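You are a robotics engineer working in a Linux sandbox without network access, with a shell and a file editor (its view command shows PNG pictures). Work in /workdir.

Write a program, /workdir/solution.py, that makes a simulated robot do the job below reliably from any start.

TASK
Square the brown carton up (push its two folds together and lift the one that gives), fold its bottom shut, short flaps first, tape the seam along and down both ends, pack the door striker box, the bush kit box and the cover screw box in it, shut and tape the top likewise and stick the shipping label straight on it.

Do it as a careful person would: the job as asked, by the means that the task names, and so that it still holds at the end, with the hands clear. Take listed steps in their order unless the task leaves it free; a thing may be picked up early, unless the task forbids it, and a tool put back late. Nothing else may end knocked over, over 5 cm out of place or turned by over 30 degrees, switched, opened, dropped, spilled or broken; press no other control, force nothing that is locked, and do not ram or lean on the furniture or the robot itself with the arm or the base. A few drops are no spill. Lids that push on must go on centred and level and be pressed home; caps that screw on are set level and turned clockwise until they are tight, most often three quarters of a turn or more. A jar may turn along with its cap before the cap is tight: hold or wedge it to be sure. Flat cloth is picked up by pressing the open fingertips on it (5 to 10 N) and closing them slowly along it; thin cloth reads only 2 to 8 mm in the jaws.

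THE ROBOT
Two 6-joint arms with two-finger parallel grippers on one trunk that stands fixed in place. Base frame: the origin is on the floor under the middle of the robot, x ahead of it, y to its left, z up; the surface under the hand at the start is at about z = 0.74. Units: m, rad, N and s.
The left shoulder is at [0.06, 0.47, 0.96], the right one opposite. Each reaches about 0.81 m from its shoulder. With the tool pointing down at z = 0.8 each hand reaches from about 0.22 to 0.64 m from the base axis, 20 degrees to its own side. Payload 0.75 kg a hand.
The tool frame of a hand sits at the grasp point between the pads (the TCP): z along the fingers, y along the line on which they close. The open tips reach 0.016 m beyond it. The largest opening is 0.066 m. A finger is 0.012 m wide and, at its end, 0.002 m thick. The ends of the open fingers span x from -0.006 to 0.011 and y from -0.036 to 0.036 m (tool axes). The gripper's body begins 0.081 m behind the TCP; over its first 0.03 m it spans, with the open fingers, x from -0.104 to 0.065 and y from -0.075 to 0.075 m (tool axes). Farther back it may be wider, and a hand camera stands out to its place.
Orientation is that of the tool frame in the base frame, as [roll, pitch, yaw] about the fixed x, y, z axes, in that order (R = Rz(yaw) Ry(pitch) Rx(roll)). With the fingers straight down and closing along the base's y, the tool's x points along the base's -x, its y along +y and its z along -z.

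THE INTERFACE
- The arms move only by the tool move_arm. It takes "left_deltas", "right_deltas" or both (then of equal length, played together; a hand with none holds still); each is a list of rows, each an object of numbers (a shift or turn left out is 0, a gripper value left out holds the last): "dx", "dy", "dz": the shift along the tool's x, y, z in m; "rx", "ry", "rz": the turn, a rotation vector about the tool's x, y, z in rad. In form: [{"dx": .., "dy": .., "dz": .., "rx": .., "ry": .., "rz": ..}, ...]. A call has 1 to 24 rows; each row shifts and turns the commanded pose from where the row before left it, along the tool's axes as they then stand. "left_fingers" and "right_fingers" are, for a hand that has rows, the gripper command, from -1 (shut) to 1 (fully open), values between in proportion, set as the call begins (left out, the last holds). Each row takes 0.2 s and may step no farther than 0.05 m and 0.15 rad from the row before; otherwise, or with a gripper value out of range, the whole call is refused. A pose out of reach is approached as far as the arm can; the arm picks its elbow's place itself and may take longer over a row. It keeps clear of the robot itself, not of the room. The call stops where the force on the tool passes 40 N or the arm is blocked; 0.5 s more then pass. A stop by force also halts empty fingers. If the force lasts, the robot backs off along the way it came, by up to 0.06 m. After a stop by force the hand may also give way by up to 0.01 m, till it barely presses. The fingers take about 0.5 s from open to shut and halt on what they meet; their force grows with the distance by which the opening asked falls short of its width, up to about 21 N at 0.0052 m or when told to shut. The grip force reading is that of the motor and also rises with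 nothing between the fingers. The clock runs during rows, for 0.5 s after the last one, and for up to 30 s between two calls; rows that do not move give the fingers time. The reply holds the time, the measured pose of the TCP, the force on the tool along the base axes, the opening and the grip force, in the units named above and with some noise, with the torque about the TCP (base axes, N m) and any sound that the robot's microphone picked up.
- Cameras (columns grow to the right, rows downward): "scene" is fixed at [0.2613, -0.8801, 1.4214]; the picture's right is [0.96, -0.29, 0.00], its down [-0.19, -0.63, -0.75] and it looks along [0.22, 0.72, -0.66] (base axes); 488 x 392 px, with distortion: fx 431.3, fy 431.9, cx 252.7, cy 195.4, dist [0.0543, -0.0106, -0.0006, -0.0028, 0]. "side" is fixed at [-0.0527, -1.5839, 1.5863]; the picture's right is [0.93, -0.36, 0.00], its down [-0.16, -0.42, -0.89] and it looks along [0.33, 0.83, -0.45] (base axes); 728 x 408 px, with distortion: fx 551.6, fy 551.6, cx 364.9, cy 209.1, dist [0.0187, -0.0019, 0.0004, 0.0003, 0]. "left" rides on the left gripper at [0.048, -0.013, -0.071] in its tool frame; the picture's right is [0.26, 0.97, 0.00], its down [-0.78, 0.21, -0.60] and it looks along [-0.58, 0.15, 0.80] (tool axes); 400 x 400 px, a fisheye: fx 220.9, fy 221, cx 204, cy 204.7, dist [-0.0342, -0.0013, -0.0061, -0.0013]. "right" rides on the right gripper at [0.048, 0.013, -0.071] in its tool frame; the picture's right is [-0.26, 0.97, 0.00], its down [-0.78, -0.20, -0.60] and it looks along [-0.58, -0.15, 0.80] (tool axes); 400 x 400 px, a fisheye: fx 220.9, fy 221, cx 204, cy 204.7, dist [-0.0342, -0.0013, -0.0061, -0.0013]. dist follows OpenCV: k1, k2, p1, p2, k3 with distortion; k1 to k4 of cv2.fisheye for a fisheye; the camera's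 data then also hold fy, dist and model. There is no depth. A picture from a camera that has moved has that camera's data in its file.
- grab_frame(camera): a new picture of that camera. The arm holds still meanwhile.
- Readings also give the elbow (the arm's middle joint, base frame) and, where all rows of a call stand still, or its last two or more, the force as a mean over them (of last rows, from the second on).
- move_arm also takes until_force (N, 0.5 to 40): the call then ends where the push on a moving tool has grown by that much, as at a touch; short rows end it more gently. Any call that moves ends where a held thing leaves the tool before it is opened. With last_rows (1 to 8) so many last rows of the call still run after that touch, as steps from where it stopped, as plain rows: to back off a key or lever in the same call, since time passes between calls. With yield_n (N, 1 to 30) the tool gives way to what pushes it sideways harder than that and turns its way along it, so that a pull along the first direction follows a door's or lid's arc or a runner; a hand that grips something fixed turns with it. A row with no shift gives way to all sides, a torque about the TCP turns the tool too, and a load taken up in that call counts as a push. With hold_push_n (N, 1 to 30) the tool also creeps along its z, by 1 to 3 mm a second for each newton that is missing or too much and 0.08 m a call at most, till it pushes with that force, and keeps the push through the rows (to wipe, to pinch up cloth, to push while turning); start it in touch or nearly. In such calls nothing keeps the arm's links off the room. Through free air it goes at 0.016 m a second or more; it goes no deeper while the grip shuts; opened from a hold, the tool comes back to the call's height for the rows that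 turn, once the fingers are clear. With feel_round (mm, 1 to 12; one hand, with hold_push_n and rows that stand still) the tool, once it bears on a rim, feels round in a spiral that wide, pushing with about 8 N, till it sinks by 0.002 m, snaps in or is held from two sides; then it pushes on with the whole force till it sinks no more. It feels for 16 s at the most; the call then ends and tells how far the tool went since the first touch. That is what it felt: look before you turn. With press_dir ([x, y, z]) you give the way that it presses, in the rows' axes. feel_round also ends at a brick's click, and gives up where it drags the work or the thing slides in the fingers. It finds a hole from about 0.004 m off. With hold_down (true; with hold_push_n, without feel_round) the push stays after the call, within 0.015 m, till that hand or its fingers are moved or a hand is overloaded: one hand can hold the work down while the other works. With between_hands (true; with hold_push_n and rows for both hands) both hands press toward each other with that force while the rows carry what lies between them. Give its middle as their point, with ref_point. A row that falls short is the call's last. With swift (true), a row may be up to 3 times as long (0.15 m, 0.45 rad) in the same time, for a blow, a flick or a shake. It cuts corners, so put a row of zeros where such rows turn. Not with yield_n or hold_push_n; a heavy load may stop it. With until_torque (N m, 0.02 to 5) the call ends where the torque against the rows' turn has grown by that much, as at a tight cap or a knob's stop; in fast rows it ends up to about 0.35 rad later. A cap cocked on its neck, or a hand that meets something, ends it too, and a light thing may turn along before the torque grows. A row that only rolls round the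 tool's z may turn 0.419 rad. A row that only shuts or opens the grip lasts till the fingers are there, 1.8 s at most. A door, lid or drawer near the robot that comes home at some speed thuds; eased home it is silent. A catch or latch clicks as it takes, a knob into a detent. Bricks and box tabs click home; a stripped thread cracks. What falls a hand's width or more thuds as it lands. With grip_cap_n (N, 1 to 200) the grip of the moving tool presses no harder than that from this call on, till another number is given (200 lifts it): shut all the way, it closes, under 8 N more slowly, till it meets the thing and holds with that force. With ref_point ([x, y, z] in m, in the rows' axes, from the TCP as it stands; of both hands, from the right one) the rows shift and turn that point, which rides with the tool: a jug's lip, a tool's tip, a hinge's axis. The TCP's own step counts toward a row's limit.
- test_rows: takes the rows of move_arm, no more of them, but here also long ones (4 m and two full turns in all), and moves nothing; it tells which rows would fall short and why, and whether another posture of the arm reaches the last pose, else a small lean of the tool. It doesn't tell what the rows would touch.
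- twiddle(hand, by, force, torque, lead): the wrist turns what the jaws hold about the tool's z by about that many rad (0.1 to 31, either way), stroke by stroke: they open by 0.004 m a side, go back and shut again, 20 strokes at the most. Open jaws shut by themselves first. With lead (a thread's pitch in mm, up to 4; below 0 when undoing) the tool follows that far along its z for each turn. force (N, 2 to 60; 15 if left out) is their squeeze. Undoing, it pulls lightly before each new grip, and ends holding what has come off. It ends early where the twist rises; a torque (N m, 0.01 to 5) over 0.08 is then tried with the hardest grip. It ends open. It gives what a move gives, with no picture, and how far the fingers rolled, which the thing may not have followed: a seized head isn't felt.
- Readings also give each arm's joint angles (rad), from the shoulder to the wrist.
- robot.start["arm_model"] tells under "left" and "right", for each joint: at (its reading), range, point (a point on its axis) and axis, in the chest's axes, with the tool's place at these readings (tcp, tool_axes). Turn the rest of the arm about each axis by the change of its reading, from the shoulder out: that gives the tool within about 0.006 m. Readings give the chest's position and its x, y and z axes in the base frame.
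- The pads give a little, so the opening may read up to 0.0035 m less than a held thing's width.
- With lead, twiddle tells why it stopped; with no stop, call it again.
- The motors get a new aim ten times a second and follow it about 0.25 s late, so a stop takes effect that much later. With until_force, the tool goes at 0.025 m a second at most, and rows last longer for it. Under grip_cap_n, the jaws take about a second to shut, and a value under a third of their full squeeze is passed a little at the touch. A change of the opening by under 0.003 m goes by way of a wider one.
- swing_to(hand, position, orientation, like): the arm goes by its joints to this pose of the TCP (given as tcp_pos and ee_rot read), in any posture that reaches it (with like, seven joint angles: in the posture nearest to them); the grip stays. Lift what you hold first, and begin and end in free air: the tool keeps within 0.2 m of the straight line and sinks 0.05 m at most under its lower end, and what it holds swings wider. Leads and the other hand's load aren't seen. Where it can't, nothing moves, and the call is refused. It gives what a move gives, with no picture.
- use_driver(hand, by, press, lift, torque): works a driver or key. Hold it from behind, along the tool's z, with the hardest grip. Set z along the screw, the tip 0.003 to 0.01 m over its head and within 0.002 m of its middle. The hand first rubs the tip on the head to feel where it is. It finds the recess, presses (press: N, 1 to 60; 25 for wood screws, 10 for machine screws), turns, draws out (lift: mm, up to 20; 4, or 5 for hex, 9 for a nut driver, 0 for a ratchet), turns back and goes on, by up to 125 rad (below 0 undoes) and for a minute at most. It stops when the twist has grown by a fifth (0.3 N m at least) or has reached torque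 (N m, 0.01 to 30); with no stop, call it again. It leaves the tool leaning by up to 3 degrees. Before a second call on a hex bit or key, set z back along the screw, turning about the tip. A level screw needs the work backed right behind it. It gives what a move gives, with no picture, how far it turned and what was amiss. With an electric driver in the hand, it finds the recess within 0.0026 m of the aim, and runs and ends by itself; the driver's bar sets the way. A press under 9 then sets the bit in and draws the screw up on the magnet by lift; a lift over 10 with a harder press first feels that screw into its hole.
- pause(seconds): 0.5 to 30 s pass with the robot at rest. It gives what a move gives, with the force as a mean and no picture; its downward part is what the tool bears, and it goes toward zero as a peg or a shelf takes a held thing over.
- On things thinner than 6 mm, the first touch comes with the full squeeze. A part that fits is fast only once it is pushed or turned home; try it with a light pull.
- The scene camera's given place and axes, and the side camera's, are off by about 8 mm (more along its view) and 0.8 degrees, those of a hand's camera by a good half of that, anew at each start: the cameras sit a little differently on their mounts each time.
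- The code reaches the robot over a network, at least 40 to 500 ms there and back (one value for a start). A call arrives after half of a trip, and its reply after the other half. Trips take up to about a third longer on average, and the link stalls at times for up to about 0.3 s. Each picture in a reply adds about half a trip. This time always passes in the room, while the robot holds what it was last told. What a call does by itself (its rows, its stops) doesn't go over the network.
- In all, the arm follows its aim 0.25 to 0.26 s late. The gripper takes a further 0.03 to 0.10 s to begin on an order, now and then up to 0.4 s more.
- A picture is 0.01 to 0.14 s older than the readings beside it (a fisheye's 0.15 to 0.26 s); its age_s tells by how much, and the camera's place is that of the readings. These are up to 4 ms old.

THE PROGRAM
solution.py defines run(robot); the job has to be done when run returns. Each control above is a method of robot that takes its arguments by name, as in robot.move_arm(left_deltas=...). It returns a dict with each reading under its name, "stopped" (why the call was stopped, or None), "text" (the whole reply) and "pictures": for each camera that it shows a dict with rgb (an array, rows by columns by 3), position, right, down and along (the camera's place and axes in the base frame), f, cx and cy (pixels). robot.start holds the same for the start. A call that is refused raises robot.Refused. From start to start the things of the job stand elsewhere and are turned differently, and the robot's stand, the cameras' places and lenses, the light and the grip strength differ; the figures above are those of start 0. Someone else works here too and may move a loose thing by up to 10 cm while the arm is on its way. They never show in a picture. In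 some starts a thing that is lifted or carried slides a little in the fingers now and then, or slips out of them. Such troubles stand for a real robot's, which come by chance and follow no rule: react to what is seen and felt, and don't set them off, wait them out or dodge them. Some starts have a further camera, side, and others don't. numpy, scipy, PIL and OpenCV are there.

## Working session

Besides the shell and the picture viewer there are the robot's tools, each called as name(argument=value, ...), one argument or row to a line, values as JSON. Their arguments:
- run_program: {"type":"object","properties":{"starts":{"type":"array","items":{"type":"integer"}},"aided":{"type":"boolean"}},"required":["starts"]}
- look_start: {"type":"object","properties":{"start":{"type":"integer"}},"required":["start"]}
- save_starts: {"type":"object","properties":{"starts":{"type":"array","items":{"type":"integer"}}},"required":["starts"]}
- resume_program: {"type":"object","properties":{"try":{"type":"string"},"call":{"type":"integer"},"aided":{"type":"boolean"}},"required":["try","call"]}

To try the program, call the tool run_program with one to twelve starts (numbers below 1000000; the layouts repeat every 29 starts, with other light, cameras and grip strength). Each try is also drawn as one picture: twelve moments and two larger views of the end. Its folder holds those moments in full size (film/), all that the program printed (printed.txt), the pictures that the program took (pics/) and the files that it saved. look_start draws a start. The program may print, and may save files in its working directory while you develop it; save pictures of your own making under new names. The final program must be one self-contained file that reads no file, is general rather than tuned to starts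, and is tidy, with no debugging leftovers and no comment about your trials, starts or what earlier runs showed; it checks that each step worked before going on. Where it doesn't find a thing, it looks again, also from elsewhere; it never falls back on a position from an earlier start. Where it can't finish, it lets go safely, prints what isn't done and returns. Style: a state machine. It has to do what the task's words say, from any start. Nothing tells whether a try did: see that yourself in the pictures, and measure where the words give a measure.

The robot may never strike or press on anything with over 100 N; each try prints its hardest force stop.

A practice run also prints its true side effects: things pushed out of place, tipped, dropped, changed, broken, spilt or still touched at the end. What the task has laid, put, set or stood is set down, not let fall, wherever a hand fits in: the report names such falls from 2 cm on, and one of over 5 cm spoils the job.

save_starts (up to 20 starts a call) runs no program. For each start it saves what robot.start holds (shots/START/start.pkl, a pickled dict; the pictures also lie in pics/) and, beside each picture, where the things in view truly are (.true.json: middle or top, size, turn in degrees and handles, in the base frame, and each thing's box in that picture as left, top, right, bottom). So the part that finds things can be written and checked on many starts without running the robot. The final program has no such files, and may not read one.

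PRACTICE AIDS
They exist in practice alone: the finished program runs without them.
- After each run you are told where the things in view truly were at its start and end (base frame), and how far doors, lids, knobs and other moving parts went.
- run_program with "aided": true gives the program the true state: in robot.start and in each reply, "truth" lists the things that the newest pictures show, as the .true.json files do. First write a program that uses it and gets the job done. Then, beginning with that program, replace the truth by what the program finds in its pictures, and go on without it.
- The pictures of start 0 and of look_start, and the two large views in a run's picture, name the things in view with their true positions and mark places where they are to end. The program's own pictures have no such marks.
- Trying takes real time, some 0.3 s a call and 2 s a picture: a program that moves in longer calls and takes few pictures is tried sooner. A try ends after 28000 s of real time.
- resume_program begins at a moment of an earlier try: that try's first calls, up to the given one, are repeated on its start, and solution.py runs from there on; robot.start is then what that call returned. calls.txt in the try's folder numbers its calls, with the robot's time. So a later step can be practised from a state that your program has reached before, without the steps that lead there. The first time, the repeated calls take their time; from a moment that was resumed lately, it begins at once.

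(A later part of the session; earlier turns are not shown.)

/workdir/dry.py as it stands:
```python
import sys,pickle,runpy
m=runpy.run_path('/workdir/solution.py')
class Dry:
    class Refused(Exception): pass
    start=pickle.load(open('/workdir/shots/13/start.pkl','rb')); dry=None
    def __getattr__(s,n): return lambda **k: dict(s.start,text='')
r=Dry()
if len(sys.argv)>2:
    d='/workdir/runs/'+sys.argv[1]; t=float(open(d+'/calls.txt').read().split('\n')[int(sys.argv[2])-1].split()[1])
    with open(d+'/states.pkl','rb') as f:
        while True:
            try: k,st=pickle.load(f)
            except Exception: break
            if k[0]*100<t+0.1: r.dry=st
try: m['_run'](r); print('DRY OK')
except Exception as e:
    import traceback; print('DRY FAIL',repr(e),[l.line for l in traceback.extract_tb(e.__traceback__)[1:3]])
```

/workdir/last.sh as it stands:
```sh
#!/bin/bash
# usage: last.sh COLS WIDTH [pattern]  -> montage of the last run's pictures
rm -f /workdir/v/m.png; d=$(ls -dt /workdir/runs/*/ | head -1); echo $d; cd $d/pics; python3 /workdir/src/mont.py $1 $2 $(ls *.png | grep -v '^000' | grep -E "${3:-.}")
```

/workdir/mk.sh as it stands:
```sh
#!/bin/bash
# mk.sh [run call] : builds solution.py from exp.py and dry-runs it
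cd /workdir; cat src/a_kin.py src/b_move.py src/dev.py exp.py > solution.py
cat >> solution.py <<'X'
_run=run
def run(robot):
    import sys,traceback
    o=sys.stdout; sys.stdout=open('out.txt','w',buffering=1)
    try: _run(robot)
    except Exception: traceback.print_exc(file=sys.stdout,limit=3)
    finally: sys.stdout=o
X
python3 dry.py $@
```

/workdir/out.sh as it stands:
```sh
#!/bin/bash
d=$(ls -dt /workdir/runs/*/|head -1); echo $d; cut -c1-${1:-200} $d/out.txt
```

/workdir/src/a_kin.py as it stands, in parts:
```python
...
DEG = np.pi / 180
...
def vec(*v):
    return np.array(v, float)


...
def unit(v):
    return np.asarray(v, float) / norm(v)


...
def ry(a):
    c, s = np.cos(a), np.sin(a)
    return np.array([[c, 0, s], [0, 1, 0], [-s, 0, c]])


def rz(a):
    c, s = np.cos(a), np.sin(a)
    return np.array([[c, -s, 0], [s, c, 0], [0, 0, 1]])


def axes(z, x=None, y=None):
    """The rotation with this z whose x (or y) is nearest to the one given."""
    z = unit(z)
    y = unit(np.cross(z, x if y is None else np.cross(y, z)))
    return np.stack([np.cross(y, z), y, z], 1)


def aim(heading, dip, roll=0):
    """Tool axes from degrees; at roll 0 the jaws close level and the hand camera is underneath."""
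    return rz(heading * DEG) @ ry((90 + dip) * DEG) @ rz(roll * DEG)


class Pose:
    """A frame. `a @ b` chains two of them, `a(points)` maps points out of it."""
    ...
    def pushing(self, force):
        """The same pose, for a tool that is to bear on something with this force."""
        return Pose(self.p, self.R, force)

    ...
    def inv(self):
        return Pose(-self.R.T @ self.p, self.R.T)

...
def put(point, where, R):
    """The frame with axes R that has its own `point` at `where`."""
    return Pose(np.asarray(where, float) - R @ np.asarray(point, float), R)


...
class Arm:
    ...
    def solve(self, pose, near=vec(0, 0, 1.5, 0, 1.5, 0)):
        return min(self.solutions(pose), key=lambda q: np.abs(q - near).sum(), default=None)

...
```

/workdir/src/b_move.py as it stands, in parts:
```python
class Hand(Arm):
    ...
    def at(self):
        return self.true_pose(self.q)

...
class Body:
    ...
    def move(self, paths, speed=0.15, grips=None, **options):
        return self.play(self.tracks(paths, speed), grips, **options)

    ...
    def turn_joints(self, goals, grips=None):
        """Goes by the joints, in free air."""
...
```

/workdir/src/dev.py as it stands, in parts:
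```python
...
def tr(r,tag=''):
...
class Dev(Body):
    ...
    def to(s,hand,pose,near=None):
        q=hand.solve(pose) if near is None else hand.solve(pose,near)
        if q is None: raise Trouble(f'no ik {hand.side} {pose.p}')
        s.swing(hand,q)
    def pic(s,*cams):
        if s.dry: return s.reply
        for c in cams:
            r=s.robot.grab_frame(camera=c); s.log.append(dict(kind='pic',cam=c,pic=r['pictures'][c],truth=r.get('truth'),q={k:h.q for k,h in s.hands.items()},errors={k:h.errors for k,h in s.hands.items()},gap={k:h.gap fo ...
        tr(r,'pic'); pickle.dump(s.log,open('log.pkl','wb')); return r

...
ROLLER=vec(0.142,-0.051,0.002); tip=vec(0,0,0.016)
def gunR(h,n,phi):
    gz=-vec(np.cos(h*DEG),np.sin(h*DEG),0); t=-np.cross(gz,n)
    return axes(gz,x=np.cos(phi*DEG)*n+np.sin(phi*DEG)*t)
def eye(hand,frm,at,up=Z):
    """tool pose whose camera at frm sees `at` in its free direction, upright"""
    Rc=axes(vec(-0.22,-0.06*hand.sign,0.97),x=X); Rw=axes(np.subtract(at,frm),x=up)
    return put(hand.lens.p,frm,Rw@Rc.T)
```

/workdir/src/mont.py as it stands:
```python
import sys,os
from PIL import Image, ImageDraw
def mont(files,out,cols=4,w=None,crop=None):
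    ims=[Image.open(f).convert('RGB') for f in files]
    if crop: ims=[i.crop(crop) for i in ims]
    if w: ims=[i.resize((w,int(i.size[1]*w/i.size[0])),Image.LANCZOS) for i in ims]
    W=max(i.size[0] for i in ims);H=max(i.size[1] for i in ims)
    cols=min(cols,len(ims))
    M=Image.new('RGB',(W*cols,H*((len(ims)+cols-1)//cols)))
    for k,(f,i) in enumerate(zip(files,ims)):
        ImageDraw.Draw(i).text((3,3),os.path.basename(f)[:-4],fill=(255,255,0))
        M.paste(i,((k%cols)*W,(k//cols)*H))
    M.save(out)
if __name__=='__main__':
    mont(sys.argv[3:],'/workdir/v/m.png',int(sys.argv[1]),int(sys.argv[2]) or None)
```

resume_program(
  try="011_start13",
  call=16,
  aided=true,
)

```text
start 13: the program ran to its end; ended at 62 s after 33 calls; force stops 0; side effects: sp gun is still touched; picture: runs/018_start13/film.png
truly, at the start (base frame, m): brown carton middle [0.44, -0.125, 0.742], turned -90.0 degrees; door striker box middle [0.323, 0.072, 0.761], turned -169.0 degrees; brown carton inside top [0.395, -0.125, 0.818], turned -90.0 degrees; bush kit box middle [0.507, 0.082, 0.758], turned -10.0 degrees; cover screw box middle [0.472, 0.201, 0.755], turned -42.0 degrees; shipping label middle [0.588, 0.13, 0.815], turned -90.0 degrees; brown carton left bottom flap middle [0.355, -0.09, 0.748], turned to 0.0 degrees (shut 90.0, open 0.0); brown carton front bottom flap middle [0.351, -0.125, 0.742], turned to 0.0 degrees (shut 90.0, open 0.0); brown carton left wall middle [0.44, -0.09, 0.748], turned to 2.0 degrees (shut 90.0, open 0.0); brown carton back bottom flap middle [0.351, -0.275, 0.751], turned to 0.0 degrees (shut 90.0, open 0.0); brown carton back wall middle [0.44, -0.275, 0.751], turned to 178.0 degrees (shut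 90.0, open 0.0); brown carton right bottom flap middle [0.355, -0.31, 0.744], turned to -0.0 degrees (shut 90.0, open 0.0); brown carton left top flap middle [0.525, -0.09, 0.748], turned to 0.0 degrees (shut 90.0, open 0.0); brown carton right wall middle [0.44, -0.31, 0.744], turned to 2.0 degrees (shut 90.0, open 0.0); brown carton front top flap middle [0.529, -0.125, 0.742], turned to 0.0 degrees (shut 90.0, open 0.0); brown carton back top flap middle [0.529, -0.275, 0.751], turned to 0.0 degrees (shut 90.0, open 0.0)
truly, at the end (base frame, m): brown carton middle [0.441, -0.126, 0.742], turned -90.0 degrees; door striker box middle [0.323, 0.072, 0.761], turned -169.0 degrees; brown carton inside top [0.397, -0.126, 0.819], turned -90.0 degrees; bush kit box middle [0.507, 0.082, 0.758], turned -10.0 degrees; cover screw box middle [0.472, 0.201, 0.755], turned -42.0 degrees; shipping label middle [0.588, 0.13, 0.815], turned -90.0 degrees; red tape gun middle [0.488, -0.252, 0.86], turned 63.0 degrees; brown carton left bottom flap middle [0.356, -0.091, 0.748], turned to 0.0 degrees (shut 90.0, open 0.0); brown carton left wall middle [0.441, -0.091, 0.748], turned to 2.0 degrees (shut 90.0, open 0.0); brown carton back wall middle [0.441, -0.276, 0.751], turned to 178.0 degrees (shut 90.0, open 0.0); brown carton back top flap middle [0.53, -0.276, 0.751], turned to 0.5 degrees (shut 90.0, open 0.0); brown carton right top flap middle [0.526, -0.311, 0.744], turned to -0.1 degrees (shut 90.0, open 0.0); brown carton right wall middle [0.441, -0.311, 0.744], turned to 2.0 degrees (shut 90.0, open 0.0); brown carton front bottom flap middle [0.352, -0.126, 0.742], turned to -0.0 degrees (shut 90.0, open 0.0); brown carton left top flap middle [0.526, -0.091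, 0.748], turned to 0.4 degrees (shut 90.0, open 0.0); brown carton back bottom flap middle [0.352, -0.276, 0.751], turned to 0.0 degrees (shut 90.0, open 0.0)
truly, parts that move: brown carton left bottom flap turns from 90 (shut) to 0 (open) degrees: 0 at the start, 0 to 0 on the way, 0 at the end; brown carton front bottom flap turns from 90 (shut) to 0 (open) degrees: 0 at the start, 0 to 0 on the way, -0 at the end; brown carton left wall turns from 90 (shut) to 0 (open) degrees: 2 at the start, 2 to 2 on the way, 2 at the end; brown carton back bottom flap turns from 90 (shut) to 0 (open) degrees: 0 at the start, 0 to 0 on the way, 0 at the end; brown carton back wall turns from 90 (shut) to 0 (open) degrees: 178 at the start, 178 to 178 on the way, 178 at the end; brown carton right bottom flap turns from 90 (shut) to 0 (open) degrees: -0 at the start, -0 to -0 on the way, 0 at the end; brown carton left top flap turns from 90 (shut) to 0 (open) degrees: 0 at the start, 0 to 0.5 on the way, 0.4 at the end; brown carton right wall turns from 90 (shut) to 0 (open) degrees: 2 at the start, 2 to 2 on the way, 2 at the end
```

```bash
cd /workdir; ./out.sh | sed 's/lw=2 rw=2//'; ./last.sh 5 300
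```

```text
/workdir/runs/018_start13/
resumed from /workdir/runs/011_start13/states.pkl
l 19.7 r1 [ 0.527 -0.041  0.882] e [ 2.  2. -3.] [0. 0. 0.] F [-1. -1. -2.] g65.9 
l 22.6 r3 [ 0.401 -0.016  0.88 ] e [ 1.  1. -2.] [ 0.  0. -0.] F [ 4. -3. -4.] g65.9 
r 27.5 r7 [ 0.471 -0.3    1.007] e [-1.  0. -2.] [ 1. -0. -0.] F [ 0.  0. -2.] g21.8 
r 28.5 r8 [ 0.471 -0.3    0.977] e [-0. -0. -1.] [ 0. -0. -0.] F [ 0.  1. -2.] g21.8 
r 30.2 r9 [ 0.471 -0.3    0.957] e [1. 1. 1.] [-0. -0.  1.] F [ 2.  1. 12.] g21.8 
   T -20 carton [0.441, -0.126, 0.746] y-90 t2  gun [0.452, -0.328, 0.912] y-115 t90
r 32.2 r11 [ 0.488 -0.264  0.957] e [ 2. -5.  0.] [-1.  0. -0.] F [-3. -5.  9.] g21.8 
   T pic carton [0.441, -0.126, 0.746] y-90 t2  gun [0.467, -0.299, 0.912] y-118 t89
r 33.8 r15 [ 0.488 -0.264  0.977] e [-2. -1. -4.] [ 0.  0. -0.] F [-0. -1. -7.] g21.8 
   T pic carton [0.441, -0.126, 0.742] y-90 t0  gun [0.465, -0.293, 0.927] y-120 t88
r 35.6 r17 [ 0.502 -0.234  0.933] e [-1. -2. -1.] [ 1.  0. -0.] F [-4. -6. -4.] g21.8 
r 37.2 r19 [ 0.502 -0.234  0.913] e [ 0. -1.  0.] [-1.  0.  0.] F [-2. -3.  4.] g21.8 
   T -50 carton [0.441, -0.126, 0.746] y-90 t2  gun [0.474, -0.283, 0.889] y-114 t91
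r 39.2 r20 [ 0.519 -0.198  0.913] e [ 0. -3.  1.] [-1.  0. -0.] F [-5. -7.  3.] g21.8 
   T pic carton [0.441, -0.126, 0.746] y-90 t2  gun [0.49, -0.249, 0.89] y-114 t90
r 40.8 r23 [ 0.519 -0.198  0.933] e [-1. -2. -5.] [ 0.  0. -0.] F [ 1. -0. -8.] g21.8 
   T pic carton [0.441, -0.126, 0.742] y-90 t0  gun [0.489, -0.247, 0.902] y-115 t90
r 43.4 r26 [ 0.47  -0.303  0.969] e [-0. -1. -2.] [-0.  0. -0.] F [ 4.  4. -5.] g21.8 
r 45.0 r27 [ 0.47  -0.303  0.949] e [ 3. -2.  5.] [ 0. -1. -0.] F [ 1. -1.  9.] g21.8 
   T 10 carton [0.441, -0.126, 0.742] y-90 t0  gun [0.465, -0.306, 0.893] y63 t90
r 47.0 r29 [ 0.487 -0.267  0.949] e [ 3. -3.  4.] [ 0. -1. -1.] F [-3. -4.  6.] g21.8 
   T pic carton [0.441, -0.126, 0.742] y-90 t0  gun [0.481, -0.271, 0.892] y66 t90
r 48.6 r31 [ 0.487 -0.267  0.969] e [-1. -1. -4.] [-0.  0. -0.] F [ 0. -0. -9.] g21.8 
   T pic carton [0.441, -0.126, 0.742] y-90 t0  gun [0.477, -0.27, 0.904] y68 t89
r 50.1 r33 [ 0.469 -0.306  0.947] e [-1. -1. -2.] [-0.  0. -0.] F [ 4.  4. -6.] g21.8 
r 51.8 r35 [ 0.469 -0.306  0.927] e [ 1. -1.  1.] [ 0. -1. -0.] F [-1.  0.  5.] g21.8 
   T 24 carton [0.441, -0.126, 0.742] y-90 t0  gun [0.468, -0.295, 0.868] y66 t90
r 53.8 r37 [ 0.485 -0.27   0.927] e [ 1. -3. -1.] [ 0.  0. -1.] F [-3. -4.  2.] g22.2 
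   T pic carton [0.441, -0.126, 0.742] y-90 t0  gun [0.484, -0.26, 0.866] y66 t89
r 55.3 r39 [ 0.485 -0.27   0.947] e [-2. -1. -4.] [-1.  1.  0.] F [-0.  0. -8.] g21.8 
   T pic carton [0.441, -0.126, 0.742] y-90 t0  gun [0.482, -0.261, 0.882] y64 t91
r 56.7 r41 [ 0.469 -0.306  0.923] e [-0. -2. -2.] [-1.  0. -0.] F [ 4.  4. -6.] g21.8 
r 58.3 r43 [ 0.469 -0.306  0.903] e [ 0. -2. -0.] [ 0. -0. -1.] F [1. 1. 5.] g21.8 
   T 35 carton [0.441, -0.126, 0.742] y-90 t0  gun [0.473, -0.286, 0.845] y64 t91
r 60.4 r45 [ 0.486 -0.269  0.903] e [ 1. -2. -3.] [ 0.  0. -1.] F [-2. -4.  3.] g22.2 
   T pic carton [0.441, -0.126, 0.742] y-90 t0  gun [0.49, -0.249, 0.843] y64 t90
r 61.9 r48 [ 0.486 -0.269  0.923] e [-1. -3. -4.] [-1.  1. -0.] F [-1. -0. -8.] g21.8 
   T pic carton [0.441, -0.126, 0.742] y-90 t0  gun [0.488, -0.252, 0.86] y63 t91
/workdir/runs/018_start13/
```

View /workdir/v/m.png

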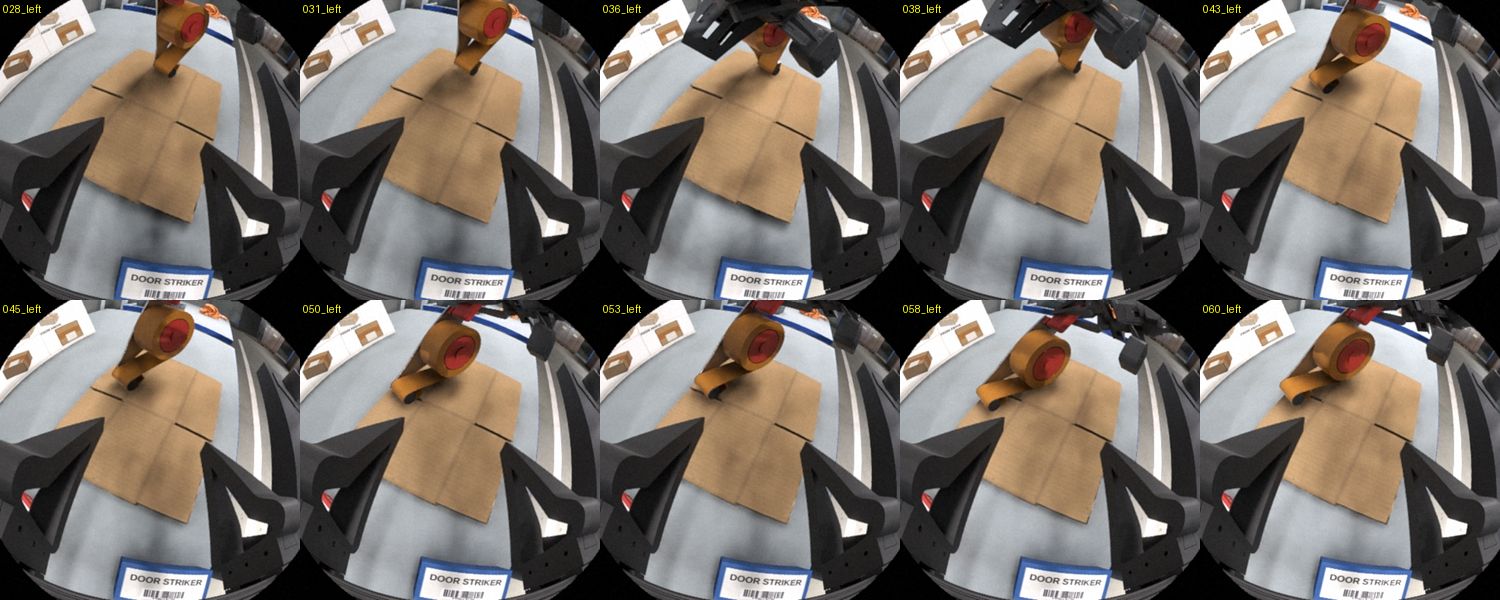

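```bash
cd /workdir; cat > exp.py <<'E'
def run(robot):
    b=Dev(robot,13); L,R=b.left,b.right; b.verbose=False
    T=Pose((0.479,-0.516,0.93),rz(11*DEG)@ry(37*DEG)).inv@Pose((0.437,-0.542,0.959),rz(10*DEG)@ry(1*DEG)@axes(-Z,x=-X))
    t=-X; p0=vec(0.445,-0.091,0.761)
    def P(s,h,phi,f=0): return (put(ROLLER,p0+t*s+Z*h,gunR(90,-Z,phi))@T).pushing(-Z*f)
    R.load=(0.55,T.inv(0,0,0)); R.bears_at=T.inv(ROLLER)
    b.move({L:L.aim.pushing((0,0,0))+Z*0.12})
    b.to(L,eye(L,(0.5,0.1,0.99),(0.45,-0.07,0.72)))
    b.turn_joints({R:R.solve(P(0,0.05,-20),R.goal)})
    for s,phi,f in((0,-25,12),(0,15,10)):
        b.move({R:P(s,0.02,phi)},0.08)
        b.move({R:[P(s,0,phi),P(s,0,phi,f)]},0.03); tr(b.reply,phi); b.verbose=True
        b.move({R:P(s+0.04,0,phi,f)},0.03); b.pic('left')
        b.move({R:P(s+0.08,0,phi,f)},0.03); b.verbose=False
        b.move({R:P(s+0.08,0.02,phi)},0.03); b.pic('left')
E
./mk.sh 011_start13 16|tail -3
```

```text
r [ 0.448 -0.084  0.942] [0.49 0.53 1.51 1.13 1.04 1.67]
r [ 0.448 -0.084  0.962] [0.49 0.5  1.49 1.11 1.07 1.72]
DRY OK
```

resume_program(
  try="011_start13",
  call=16,
  aided=true,
)

```text
start 13: the program ran to its end; ended at 45 s after 17 calls; force stops 0; side effects: sp gun is still touched; picture: runs/019_start13/film.png
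truly, at the start (base frame, m): brown carton middle [0.44, -0.125, 0.742], turned -90.0 degrees; door striker box middle [0.323, 0.072, 0.761], turned -169.0 degrees; brown carton inside top [0.395, -0.125, 0.818], turned -90.0 degrees; bush kit box middle [0.507, 0.082, 0.758], turned -10.0 degrees; cover screw box middle [0.472, 0.201, 0.755], turned -42.0 degrees; shipping label middle [0.588, 0.13, 0.815], turned -90.0 degrees; brown carton left bottom flap middle [0.355, -0.09, 0.748], turned to 0.0 degrees (shut 90.0, open 0.0); brown carton front bottom flap middle [0.351, -0.125, 0.742], turned to 0.0 degrees (shut 90.0, open 0.0); brown carton left wall middle [0.44, -0.09, 0.748], turned to 2.0 degrees (shut 90.0, open 0.0); brown carton back bottom flap middle [0.351, -0.275, 0.751], turned to 0.0 degrees (shut 90.0, open 0.0); brown carton back wall middle [0.44, -0.275, 0.751], turned to 178.0 degrees (shut 90.0, open 0.0); brown carton right bottom flap middle [0.355, -0.31, 0.744], turned to -0.0 degrees (shut 90.0, open 0.0); brown carton left top flap middle [0.525, -0.09, 0.748], turned to 0.0 degrees (shut 90.0, open 0.0); brown carton right wall middle [0.44, -0.31, 0.744], turned to 2.0 degrees (shut 90.0, open 0.0); brown carton front top flap middle [0.529, -0.125, 0.742], turned to 0.0 degrees (shut 90.0, open 0.0); brown carton back top flap middle [0.529, -0.275, 0.751], turned to 0.0 degrees (shut 90.0, open 0.0)
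truly, at the end (base frame, m): brown carton middle [0.441, -0.126, 0.742], turned -90.0 degrees; door striker box middle [0.323, 0.072, 0.761], turned -169.0 degrees; brown carton inside top [0.397, -0.126, 0.818], turned -90.0 degrees; bush kit box middle [0.507, 0.082, 0.758], turned -10.0 degrees; cover screw box middle [0.472, 0.201, 0.755], turned -42.0 degrees; shipping label middle [0.588, 0.13, 0.815], turned -90.0 degrees; red tape gun middle [0.449, -0.091, 0.898], turned -176.0 degrees; label feeder middle [0.621, 0.13, 0.777], turned -90.0 degrees; brown carton left wall middle [0.441, -0.091, 0.748], turned to 2.0 degrees (shut 90.0, open 0.0); brown carton left top flap middle [0.526, -0.091, 0.748], turned to 0.3 degrees (shut 90.0, open 0.0); brown carton left bottom flap middle [0.356, -0.091, 0.748], turned to 0.4 degrees (shut 90.0, open 0.0); brown carton front top flap middle [0.53, -0.126, 0.742], turned to 0.0 degrees (shut 90.0, open 0.0); brown carton front bottom flap middle [0.352, -0.126, 0.742], turned to 0.0 degrees (shut 90.0, open 0.0); brown carton back wall middle [0.441, -0.276, 0.751], turned to 178.0 degrees (shut 90.0, open 0.0); brown carton back top flap middle [0.53, -0.276, 0.751], turned to 0.0 degrees (shut 90.0, open 0.0); brown carton back bottom flap middle [0.352, -0.276, 0.751], turned to 0.0 degrees (shut 90.0, open 0.0)
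truly, parts that move: brown carton left bottom flap turns from 90 (shut) to 0 (open) degrees: 0 at the start, 0 to 0.4 on the way, 0.4 at the end; brown carton front bottom flap turns from 90 (shut) to 0 (open) degrees: 0 at the start, 0 to 0 on the way, 0 at the end; brown carton left wall turns from 90 (shut) to 0 (open) degrees: 2 at the start, 2 to 2 on the way, 2 at the end; brown carton back bottom flap turns from 90 (shut) to 0 (open) degrees: 0 at the start, 0 to 0 on the way, 0 at the end; brown carton back wall turns from 90 (shut) to 0 (open) degrees: 178 at the start, 178 to 178 on the way, 178 at the end; brown carton right bottom flap turns from 90 (shut) to 0 (open) degrees: -0 at the start, -0 to -0 on the way, -0 at the end; brown carton left top flap turns from 90 (shut) to 0 (open) degrees: 0 at the start, 0 to 0.3 on the way, 0.3 at the end; brown carton right wall turns from 90 (shut) to 0 (open) degrees: 2 at the start, 2 to 2 on the way, 2 at the end
```

```bash
cd /workdir; ./out.sh | sed 's/lw=2 rw=2//'; ./last.sh 4 300
```

```text
/workdir/runs/019_start13/
resumed from /workdir/runs/011_start13/states.pkl
   T -25 carton [0.441, -0.126, 0.742] y-90 t0 lw=2 gun [0.431, -0.089, 0.912] y0 t90
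r 30.6 r16 [ 0.352 -0.084  0.953] e [ 2. -1.  2.] [ 0. -1. -0.] F [4. 2. 3.] g21.8 
   T pic carton [0.441, -0.126, 0.742] y-90 t0 lw=2 gun [0.393, -0.091, 0.912] y0 t90
r 32.8 r19 [ 0.312 -0.084  0.953] e [ 2. -1.  2.] [ 0. -1. -0.] F [4. 3. 3.] g21.8 
   T pic carton [0.441, -0.126, 0.742] y-90 t0 lw=2 gun [0.349, -0.09, 0.926] y-1 t90
   T 15 carton [0.441, -0.126, 0.742] y-90 t0  gun [0.53, -0.09, 0.885] y-180 t90
r 41.6 r29 [ 0.488 -0.084  0.942] e [ 2. -1.  1.] [ 0. -0. -0.] F [7. 3. 2.] g21.8 
   T pic carton [0.441, -0.126, 0.742] y-90 t0 lw=2 gun [0.491, -0.09, 0.885] y-179 t90
r 43.8 r32 [ 0.448 -0.084  0.942] e [ 3. -1.  1.] [ 0.  0. -0.] F [6. 3. 3.] g21.8 
   T pic carton [0.441, -0.126, 0.742] y-90 t0 lw=2 gun [0.449, -0.091, 0.898] y-176 t89
/workdir/runs/019_start13/
```

View /workdir/v/m.png

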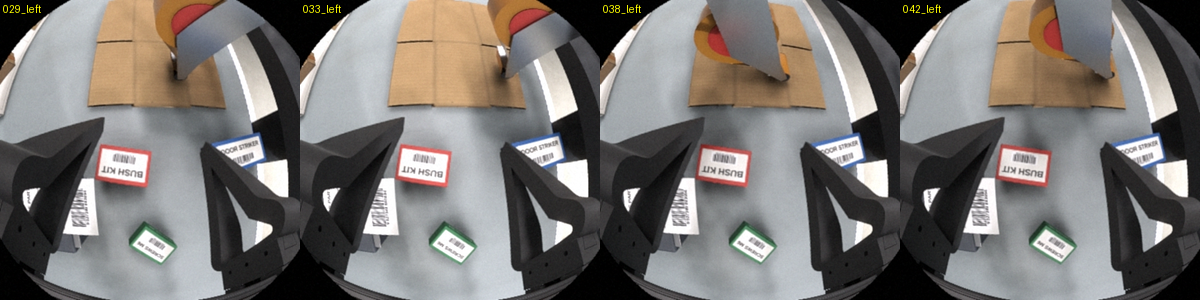

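```bash
cd /workdir; cat > exp.py <<'E'
def run(robot):
    b=Dev(robot,13); L,R=b.left,b.right; b.verbose=False
    def arc(a,r=0.154,dip=None): return put(tip,vec(0.44,-0.235,0.7437)+r*vec(0,-np.cos(a*DEG),np.sin(a*DEG)),aim(90,65-a*0.3 if dip is None else dip,90))
    robot.pause(seconds=20)
    for a in (75,60,50,40,30,40,60,75,90):
        b.move({R:arc(a)},0.05); tr(b.reply,a)
    b.move({R:[arc(90,0.135,38)]},0.05); tr(b.reply)
    b.move({L:L.aim.pushing((0,0,0))+vec(0,0.015,0.005)},0.03); tr(b.reply,'left off')
    b.move({L:[L.aim+vec(0,0.02,0.08),put(tip,(0.27,-0.02,0.85),aim(-40,45,0)),put(tip,(0.28,-0.1,0.8),aim(-20,42,0)),put(tip,(0.335,-0.12,0.75),aim(-20,42,0))]},grips={L:0.066})
    b.move({L:put(tip,(0.335,-0.12,0.745),aim(-20,42,0)).pushing(-12*Z)},0.03); b.pic('left','scene')
    for top in (110,130,150):
        b.move({R:[arc(a,0.135,38+(a-90)*0.4) for a in range(90,top+1,10)]},0.05); tr(b.reply,top); print(R.force,R.at.p-R.aim.p)
        for a in range(top-20,60,-20):
            b.move({R:[arc(a+10,0.135,38+max(0,a-80)*0.4),arc(a,0.135,38+max(0,a-90)*0.4)]},0.05); tr(b.reply,a)
    b.pic('left','scene')
E
./mk.sh 010_start13 17|tail -3
```

```text
r [ 0.44  -0.294  0.88 ] [ 0.04  0.38  1.99  1.13  1.06 -0.65]
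   T 70 
DRY OK
```

resume_program(
  try="010_start13",
  call=17,
  aided=true,
)

```text
start 13: the program ran to its end; ended at 88 s after 30 calls; force stops 0; side effects: none; picture: runs/020_start13/film.png
truly, at the start (base frame, m): brown carton middle [0.44, -0.125, 0.742], turned -90.0 degrees; door striker box middle [0.323, 0.072, 0.761], turned -169.0 degrees; brown carton inside top [0.395, -0.125, 0.818], turned -90.0 degrees; bush kit box middle [0.507, 0.082, 0.758], turned -10.0 degrees; cover screw box middle [0.472, 0.201, 0.755], turned -42.0 degrees; shipping label middle [0.588, 0.13, 0.815], turned -90.0 degrees; brown carton left bottom flap middle [0.355, -0.09, 0.748], turned to 0.0 degrees (shut 90.0, open 0.0); brown carton front bottom flap middle [0.351, -0.125, 0.742], turned to 0.0 degrees (shut 90.0, open 0.0); brown carton left wall middle [0.44, -0.09, 0.748], turned to 2.0 degrees (shut 90.0, open 0.0); brown carton back bottom flap middle [0.351, -0.275, 0.751], turned to 0.0 degrees (shut 90.0, open 0.0); brown carton back wall middle [0.44, -0.275, 0.751], turned to 178.0 degrees (shut 90.0, open 0.0); brown carton right bottom flap middle [0.355, -0.31, 0.744], turned to -0.0 degrees (shut 90.0, open 0.0); brown carton left top flap middle [0.525, -0.09, 0.748], turned to 0.0 degrees (shut 90.0, open 0.0); brown carton right wall middle [0.44, -0.31, 0.744], turned to 2.0 degrees (shut 90.0, open 0.0); brown carton front top flap middle [0.529, -0.125, 0.742], turned to 0.0 degrees (shut 90.0, open 0.0); brown carton back top flap middle [0.529, -0.275, 0.751], turned to 0.0 degrees (shut 90.0, open 0.0)
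truly, at the end (base frame, m): brown carton middle [0.439, -0.09, 0.742], turned -89.0 degrees; door striker box middle [0.323, 0.072, 0.761], turned -169.0 degrees; brown carton inside top [0.395, -0.09, 0.818], turned -89.0 degrees; bush kit box middle [0.507, 0.082, 0.758], turned -10.0 degrees; cover screw box middle [0.472, 0.201, 0.755], turned -42.0 degrees; shipping label middle [0.588, 0.13, 0.815], turned -90.0 degrees; brown carton back wall middle [0.441, -0.226, 0.808], turned to 155.5 degrees (shut 90.0, open 0.0); brown carton left bottom flap middle [0.354, -0.048, 0.777], turned to 0.0 degrees (shut 90.0, open 0.0); brown carton right wall middle [0.442, -0.269, 0.773], turned to 24.5 degrees (shut 90.0, open 0.0); brown carton front bottom flap middle [0.351, -0.091, 0.742], turned to 0.0 degrees (shut 90.0, open 0.0); brown carton back bottom flap middle [0.352, -0.227, 0.808], turned to 0.0 degrees (shut 90.0, open 0.0); brown carton back top flap middle [0.53, -0.225, 0.808], turned to 0.0 degrees (shut 90.0, open 0.0); brown carton right bottom flap middle [0.357, -0.27, 0.773], turned to -0.0 degrees (shut 90.0, open 0.0); brown carton right top flap middle [0.527, -0.267, 0.773], turned to -0.0 degrees (shut 90.0, open 0.0); brown carton left wall middle [0.439, -0.047, 0.777], turned to 24.5 degrees (shut 90.0, open 0.0); red tape gun middle [0.484, -0.516, 0.769], turned 10.0 degrees
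truly, parts that move: brown carton left bottom flap turns from 90 (shut) to 0 (open) degrees: 0 at the start, 0 to 0 on the way, 0 at the end; brown carton front bottom flap turns from 90 (shut) to 0 (open) degrees: 0 at the start, 0 to 0 on the way, 0 at the end; brown carton left wall turns from 90 (shut) to 0 (open) degrees: 2 at the start, 2 to 90.3 on the way, 24.5 at the end; brown carton back bottom flap turns from 90 (shut) to 0 (open) degrees: 0 at the start, 0 to 0 on the way, 0 at the end; brown carton back wall turns from 90 (shut) to 0 (open) degrees: 178 at the start, 89.7 to 178 on the way, 155.5 at the end; brown carton right bottom flap turns from 90 (shut) to 0 (open) degrees: -0 at the start, -0 to -0 on the way, -0 at the end; brown carton left top flap turns from 90 (shut) to 0 (open) degrees: 0 at the start, 0 to 0 on the way, 0 at the end; brown carton right wall turns from 90 (shut) to 0 (open) degrees: 2 at the start, 2 to 90.3 on the way, 24.5 at the end
```

```bash
cd /workdir; ./out.sh | sed 's/gun.*//'; ./last.sh 4 350
```

```text
/workdir/runs/020_start13/
resumed from /workdir/runs/010_start13/states.pkl
   T 75 carton [0.439, -0.122, 0.743] y-89 t0 lw=73.7 rw=73.7
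   T 60 carton [0.44, -0.123, 0.742] y-90 t0 lw=42.7 rw=42.7
   T 50 carton [0.44, -0.123, 0.742] y-89 t0 lw=41.5 rw=41.5
   T 40 carton [0.44, -0.123, 0.742] y-89 t0 lw=41.1 rw=41.1
   T 30 carton [0.44, -0.123, 0.742] y-89 t0 lw=41.1 rw=41.1 
   T 40 carton [0.44, -0.123, 0.742] y-89 t0 lw=41.1 rw=41.1
   T 60 carton [0.439, -0.123, 0.742] y-89 t0 lw=41.1 rw=41.1
   T 75 carton [0.439, -0.123, 0.742] y-89 t0 lw=41.1 rw=41.1
   T 90 carton [0.439, -0.123, 0.742] y-89 t0 lw=41.1 rw=41.1
   T  carton [0.439, -0.123, 0.742] y-89 t0 lw=41.1 rw=41.1
   T left off carton [0.439, -0.123, 0.742] y-89 t0 lw=41.1 rw=41.1
l 57.9 r41 [ 0.324 -0.116  0.761] e [-53.  36.  64.] [ 0.  0. -4.] F [-0.  7.  5.] g65.9 ["left hand out of reach, approached as far as the arm can: row 15 (row 15: the arm would meet the robot's body
l 58.7 r42 [ 0.324 -0.116  0.756] e [-53.  35.  68.] [ 0.  0. -3.] F [-0.  8.  4.] g65.9 ["left hand out of reach, approached as far as the arm can: row 1 (row 1: the arm would meet the robot's body; 
   T pic carton [0.439, -0.123, 0.742] y-89 t0 lw=41.1 rw=41.1
   T 110 carton [0.439, -0.123, 0.742] y-89 t0 lw=41.1 rw=41.1
[-4.4 -1.7 -0.3] [-0.00109069 -0.0013666  -0.00058714]
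   T 90 carton [0.439, -0.123, 0.742] y-89 t0 lw=41.1 rw=41.1
   T 70 carton [0.439, -0.123, 0.742] y-89 t0 lw=41.1 rw=41.1
   T 130 carton [0.44, -0.122, 0.742] y-89 t0 lw=40.2 rw=40.2
[-3.9 -3.4  1.2] [ 0.00018105 -0.00201702 -0.00033711]
   T 110 carton [0.44, -0.122, 0.742] y-89 t0 lw=39.9 rw=39.9
   T 90 carton [0.44, -0.122, 0.742] y-89 t0 lw=39.9 rw=39.9
   T 70 carton [0.44, -0.122, 0.742] y-89 t0 lw=39.9 rw=39.9
   T 150 carton [0.439, -0.09, 0.742] y-89 t0 lw=24 rw=24
[-4.2 -3.7  2.1] [ 0.00185675 -0.00163392 -0.00016877]
   T 130 carton [0.439, -0.09, 0.742] y-89 t0 lw=24.5 rw=24.5
   T 110 carton [0.439, -0.09, 0.742] y-89 t0 lw=24.5 rw=24.5
   T 90 carton [0.439, -0.09, 0.742] y-89 t0 lw=24.5 rw=24.5
   T 70 carton [0.439, -0.09, 0.742] y-89 t0 lw=24.5 rw=24.5 
   T pic carton [0.439, -0.09, 0.742] y-89 t0 lw=24.5 rw=24.5 
/workdir/runs/020_start13/
```

View /workdir/v/m.png

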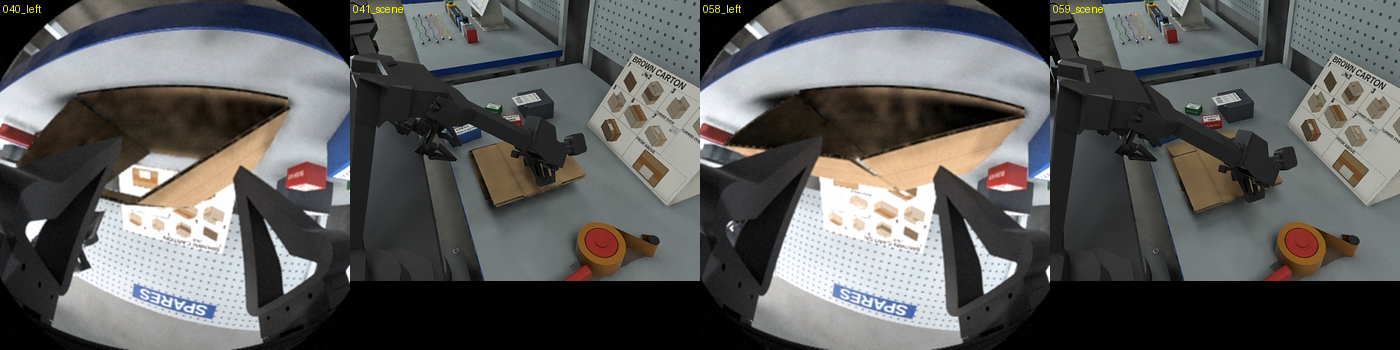

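```bash
cd /workdir; cat > exp.py <<'E'
def run(robot):
    b=Dev(robot,13); L,R=b.left,b.right; b.verbose=False
    def arc(a,r=0.135): return put(tip,vec(0.44,-0.233,0.7437)+r*vec(0,-np.cos(a*DEG),np.sin(a*DEG))+0.005*vec(0,-np.sin(a*DEG),-np.cos(a*DEG)),aim(90,np.interp(a,[50,90,140],[5,25,45]),90))
    def lft(a,r=0.035): return put(tip,vec(0.44,-0.013,0.7437)+r*vec(0,-np.cos(a*DEG),np.sin(a*DEG))+0.005*vec(0,np.sin(a*DEG),np.cos(a*DEG)),aim(-90,28,0))
    def st(a,f):
        l,r=lft(a),arc(a); d=unit(r(tip)-l(tip)); return l.pushing(f*d),r.pushing(-f*d)
    def go(As,f):
        S=[st(a,f) for a in As]; b.move({L:[s[0] for s in S],R:[s[1] for s in S]},0.05); tr(b.reply,As[-1])
    b.move({R:arc(90).pushing(2*Y)},0.05); tr(b.reply)
    b.move({L:[put(tip,L.aim(tip)+Z*0.01,aim(-90,50,-90)).pushing(-2*Y),put(tip,L.aim(tip)+Z*0.025,aim(-90,42,0)).pushing(-2*Y)]},0.05); tr(b.reply)
    go([90],3); b.pic('side')
    for top in (110,130):
        go(range(90,top+1,10),4); b.pic('side')
        for a in range(top-20,49,-20): go([a+10,a],0)
        go([60,70,80],3)
    go(range(90,131,10),4); robot.pause(seconds=30)
    for a in range(top-20,49,-20): go([a+10,a],0)
    tr(robot.pause(seconds=20))
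    b.pic('side')
E
./mk.sh 010_start13 17|tail -3
```

```text
   T 50 
   T  
DRY OK
```

resume_program(
  try="010_start13",
  call=17,
  aided=true,
)

```text
start 13: the program ran to its end; ended at 113 s after 25 calls; force stops 0; side effects: sp carton right is still touched; sp carton left is still touched; picture: runs/021_start13/film.png
truly, at the start (base frame, m): brown carton middle [0.44, -0.125, 0.742], turned -90.0 degrees; door striker box middle [0.323, 0.072, 0.761], turned -169.0 degrees; brown carton inside top [0.395, -0.125, 0.818], turned -90.0 degrees; bush kit box middle [0.507, 0.082, 0.758], turned -10.0 degrees; cover screw box middle [0.472, 0.201, 0.755], turned -42.0 degrees; shipping label middle [0.588, 0.13, 0.815], turned -90.0 degrees; brown carton left bottom flap middle [0.355, -0.09, 0.748], turned to 0.0 degrees (shut 90.0, open 0.0); brown carton front bottom flap middle [0.351, -0.125, 0.742], turned to 0.0 degrees (shut 90.0, open 0.0); brown carton left wall middle [0.44, -0.09, 0.748], turned to 2.0 degrees (shut 90.0, open 0.0); brown carton back bottom flap middle [0.351, -0.275, 0.751], turned to 0.0 degrees (shut 90.0, open 0.0); brown carton back wall middle [0.44, -0.275, 0.751], turned to 178.0 degrees (shut 90.0, open 0.0); brown carton right bottom flap middle [0.355, -0.31, 0.744], turned to -0.0 degrees (shut 90.0, open 0.0); brown carton left top flap middle [0.525, -0.09, 0.748], turned to 0.0 degrees (shut 90.0, open 0.0); brown carton right wall middle [0.44, -0.31, 0.744], turned to 2.0 degrees (shut 90.0, open 0.0); brown carton front top flap middle [0.529, -0.125, 0.742], turned to 0.0 degrees (shut 90.0, open 0.0); brown carton back top flap middle [0.529, -0.275, 0.751], turned to 0.0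 degrees (shut 90.0, open 0.0)
truly, at the end (base frame, m): brown carton middle [0.426, -0.111, 0.742], turned -89.0 degrees; door striker box middle [0.323, 0.072, 0.761], turned -169.0 degrees; brown carton inside top [0.381, -0.112, 0.818], turned -89.0 degrees; bush kit box middle [0.507, 0.082, 0.758], turned -10.0 degrees; cover screw box middle [0.472, 0.201, 0.755], turned -42.0 degrees; shipping label middle [0.588, 0.13, 0.815], turned -90.0 degrees; brown carton left wall middle [0.425, -0.056, 0.796], turned to 42.4 degrees (shut 90.0, open 0.0); brown carton left top flap middle [0.51, -0.054, 0.796], turned to -0.0 degrees (shut 90.0, open 0.0); brown carton right wall middle [0.428, -0.278, 0.793], turned to 42.4 degrees (shut 90.0, open 0.0); brown carton right top flap middle [0.513, -0.277, 0.793], turned to 0.0 degrees (shut 90.0, open 0.0); brown carton left bottom flap middle [0.34, -0.057, 0.796], turned to -0.0 degrees (shut 90.0, open 0.0); brown carton back wall middle [0.427, -0.222, 0.847], turned to 137.6 degrees (shut 90.0, open 0.0); brown carton right bottom flap middle [0.343, -0.279, 0.793], turned to -0.0 degrees (shut 90.0, open 0.0); brown carton back top flap middle [0.516, -0.221, 0.847], turned to 0.0 degrees (shut 90.0, open 0.0); brown carton front bottom flap middle [0.337, -0.113, 0.742], turned to 0.1 degrees (shut 90.0, open 0.0); brown carton back bottom flap middle [0.339, -0.223, 0.847], turned to 0.0 degrees (shut 90.0, open 0.0)
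truly, parts that move: brown carton left bottom flap turns from 90 (shut) to 0 (open) degrees: 0 at the start, 0 to 0 on the way, -0 at the end; brown carton front bottom flap turns from 90 (shut) to 0 (open) degrees: 0 at the start, 0 to 0.1 on the way, 0.1 at the end; brown carton left wall turns from 90 (shut) to 0 (open) degrees: 2 at the start, 2 to 135 on the way, 42.4 at the end; brown carton back bottom flap turns from 90 (shut) to 0 (open) degrees: 0 at the start, 0 to 0 on the way, 0 at the end; brown carton back wall turns from 90 (shut) to 0 (open) degrees: 178 at the start, 45 to 178 on the way, 137.6 at the end; brown carton right bottom flap turns from 90 (shut) to 0 (open) degrees: -0 at the start, -0 to -0 on the way, -0 at the end; brown carton left top flap turns from 90 (shut) to 0 (open) degrees: 0 at the start, 0 to 0 on the way, -0 at the end; brown carton right wall turns from 90 (shut) to 0 (open) degrees: 2 at the start, 2 to 135 on the way, 42.4 at the end
```

```bash
cd /workdir; ./out.sh | sed 's/rw=.*//'; ./last.sh 3 500
```

```text
/workdir/runs/021_start13/
resumed from /workdir/runs/010_start13/states.pkl
   T  carton [0.439, -0.123, 0.743] y-89 t1 lw=92.6 
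   T  carton [0.438, -0.124, 0.742] y-87 t0 lw=91.3 
   T 90 carton [0.438, -0.125, 0.747] y-87 t3 lw=94.4 
   T pic carton [0.438, -0.125, 0.747] y-87 t3 lw=94.4 
   T 110 carton [0.438, -0.13, 0.742] y-88 t0 lw=113 
   T pic carton [0.438, -0.13, 0.742] y-88 t0 lw=113 
   T 90 carton [0.438, -0.131, 0.742] y-88 t0 lw=95.5 
   T 70 carton [0.438, -0.118, 0.742] y-86 t0 lw=65 
   T 50 carton [0.44, -0.109, 0.742] y-89 t0 lw=42.7 
   T 80 carton [0.441, -0.109, 0.742] y-89 t0 lw=70.6 
   T 130 carton [0.437, -0.141, 0.742] y-89 t0 lw=135 
   T pic carton [0.437, -0.141, 0.742] y-89 t0 lw=135 
   T 110 carton [0.438, -0.146, 0.742] y-89 t0 lw=118.6 
   T 90 carton [0.438, -0.146, 0.742] y-89 t0 lw=102.3 
   T 70 carton [0.438, -0.146, 0.742] y-89 t0 lw=80.4 
   T 50 carton [0.43, -0.112, 0.742] y-88 t0 lw=43.3 
   T 80 carton [0.43, -0.112, 0.742] y-87 t0 lw=72 
   T 130 carton [0.429, -0.143, 0.742] y-88 t0 lw=135 
   T 110 carton [0.431, -0.152, 0.742] y-89 t0 lw=120.3 
   T 90 carton [0.431, -0.152, 0.742] y-89 t0 lw=103.5 
   T 70 carton [0.431, -0.152, 0.742] y-89 t0 lw=83.2 
   T 50 carton [0.425, -0.111, 0.742] y-89 t0 lw=43.1 
   T  carton [0.426, -0.111, 0.742] y-89 t0 lw=42.4 
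   T pic carton [0.426, -0.111, 0.742] y-89 t0 lw=42.4 
/workdir/runs/021_start13/
```

```bash
cd /workdir; cat > exp.py <<'E'
def run(robot):
    b=Dev(robot,13); L,R=b.left,b.right; b.verbose=False
    RL=aim(-90,62,90); RR=aim(90,65,-90)
    b.to(L,put(tip,[0.44,0.0,0.85],RL)); b.to(R,put(tip,[0.44,-0.405,0.85],RR))
    b.move({L:put(tip,[0.44,-0.005,0.741],RL),R:put(tip,[0.44,-0.395,0.747],RR)},0.08,grips={L:0,R:0})
    def st(a,f):
        k=min(1,a/50); pl=vec(0.44,-0.012+0.002*k,0.741); pr=vec(0.44,-0.235,0.7437)+np.interp(a,[0,50,90],[0.153,0.153,0.14])*vec(0,-np.cos(a*DEG),np.sin(a*DEG)); d=unit(pr-pl)
        return {L:put(tip,pl,aim(-90,62-22*k,90)).pushing(f*d),R:put(tip,pr,aim(90,65-a*0.6,-90)).pushing(-f*d)}
    for a,f in [(1.2,0),(1.2,20),(6,20),(10,20),(15,18),(22,15),(30,12),(45,8),(60,5),(75,4),(88,2)]:
        b.move(st(a,f),0.05); tr(b.reply,a)
    def clamp(C,f,out=0):
        return {L:(C@put(tip,(0,0.113+out,0.025),aim(-90,0,90))).pushing(-f*Y),R:(C@put(tip,(0,-0.113-out,0.025),aim(90,0,-90))).pushing(f*Y)}
    C=Pose((0.44,-0.125,0.818))
    b.move({L:put(tip,(0.44,-0.011,0.79),aim(-90,25,90))},0.05); tr(b.reply)
    b.move(clamp(C,0),0.05,grips={L:0.066,R:0.066}); tr(b.reply)
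    b.verbose=True
    b.move(clamp(C,6),0.05); b.pic('side')
    b.move(clamp(C+Z*0.09,6),0.05); tr(b.reply)
    for a in (30,60,90): b.move(clamp(Pose(C.p+Z*0.09,ry(a*DEG)),6),0.08); tr(b.reply)
    b.pic('side')
    C=Pose((0.42,-0.125,0.867),ry(90*DEG))
    b.move(clamp(C,6),0.05); b.pic('side')
    b.move(clamp(C,0,0.04),0.02); tr(b.reply); tr(robot.pause(seconds=5)); b.pic('side','scene')
E
./mk.sh |tail -14
```

```text
   T 1.2 
l [ 0.44  -0.004  0.755] [ 0.79  0.92  1.21  0.56  0.67 -2.75]
r [ 0.44  -0.395  0.761] [-0.04  0.54  2.    0.73  0.72  2.57]
   T 1.2 
l [ 0.44  -0.004  0.755] [ 0.78  0.91  1.24  0.64  0.64 -2.82]
r [ 0.44  -0.395  0.774] [-0.06  0.52  2.    0.76  0.77  2.53]
   T 6 
l [ 0.44  -0.003  0.755] [ 0.77  0.91  1.26  0.7   0.62 -2.89]
r [ 0.44  -0.394  0.784] [-0.08  0.5   2.    0.79  0.82  2.51]
   T 10 
l [ 0.44  -0.002  0.754] [ 0.76  0.9   1.29  0.78  0.59 -2.97]
r [ 0.44  -0.392  0.797] [-0.1   0.48  2.    0.83  0.87  2.48]
   T 15 
DRY FAIL Trouble('the left hand cannot follow its path at [ 0.44  -0.002  0.754]') ['b.move(st(a,f),0.05); tr(b.reply,a)', 'return self.play(self.tracks(paths, speed), grips, **options)']
```

```bash
cd /workdir; sed -i 's/\[0.44,0.0,0.85\],RL))/[0.44,0.0,0.9],RL),vec(0,0,1,-2.5,-0.7,0.4))/' exp.py; ./mk.sh |tail -14
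```

```text
l [0.44  0.004 0.797] [ 0.65  0.87  1.54 -1.36 -0.86 -0.81]
   T  
l [0.44  0.004 0.843] [ 0.61  0.94  1.56 -1.02 -1.26 -1.08]
r [ 0.44  -0.254  0.843] [0.03 0.83 1.92 1.64 1.53 1.97]
   T  
l [0.44  0.004 0.843] [ 0.61  0.94  1.56 -1.02 -1.26 -1.08]
r [ 0.44  -0.254  0.843] [0.03 0.83 1.92 1.64 1.53 1.97]
l [0.44  0.004 0.933] [ 0.61  0.71  1.63 -1.07 -1.19 -0.93]
r [ 0.44  -0.254  0.933] [0.03 0.56 2.   1.63 1.53 2.16]
   T  
l [0.452 0.004 0.93 ] [ 0.6   0.75  1.58 -1.1  -1.19 -0.38]
r [ 0.452 -0.254  0.93 ] [0.03 0.59 1.94 1.63 1.53 2.71]
   T  
DRY FAIL Trouble('the right hand cannot follow its path at [ 0.458 -0.254  0.924]') ['for a in (30,60,90): b.move(clamp(Pose(C.p+Z*0.09,ry(a*DEG)),6),0.08); tr(b.reply)', 'return self.play(self.tracks(paths, speed), grips, **options)']
```

```bash
cd /workdir; sed -i 's/\[0.44,-0.405,0.85\],RR))/[0.44,-0.405,0.9],RR),vec(0,0,1,-2.5,-0.7,-0.4))/' exp.py; ./mk.sh |tail -4
```

```text
r [ 0.445 -0.294  0.867] [-0.07  0.76  1.93 -1.6  -1.62  0.46]
   T  
   T  
DRY OK
```

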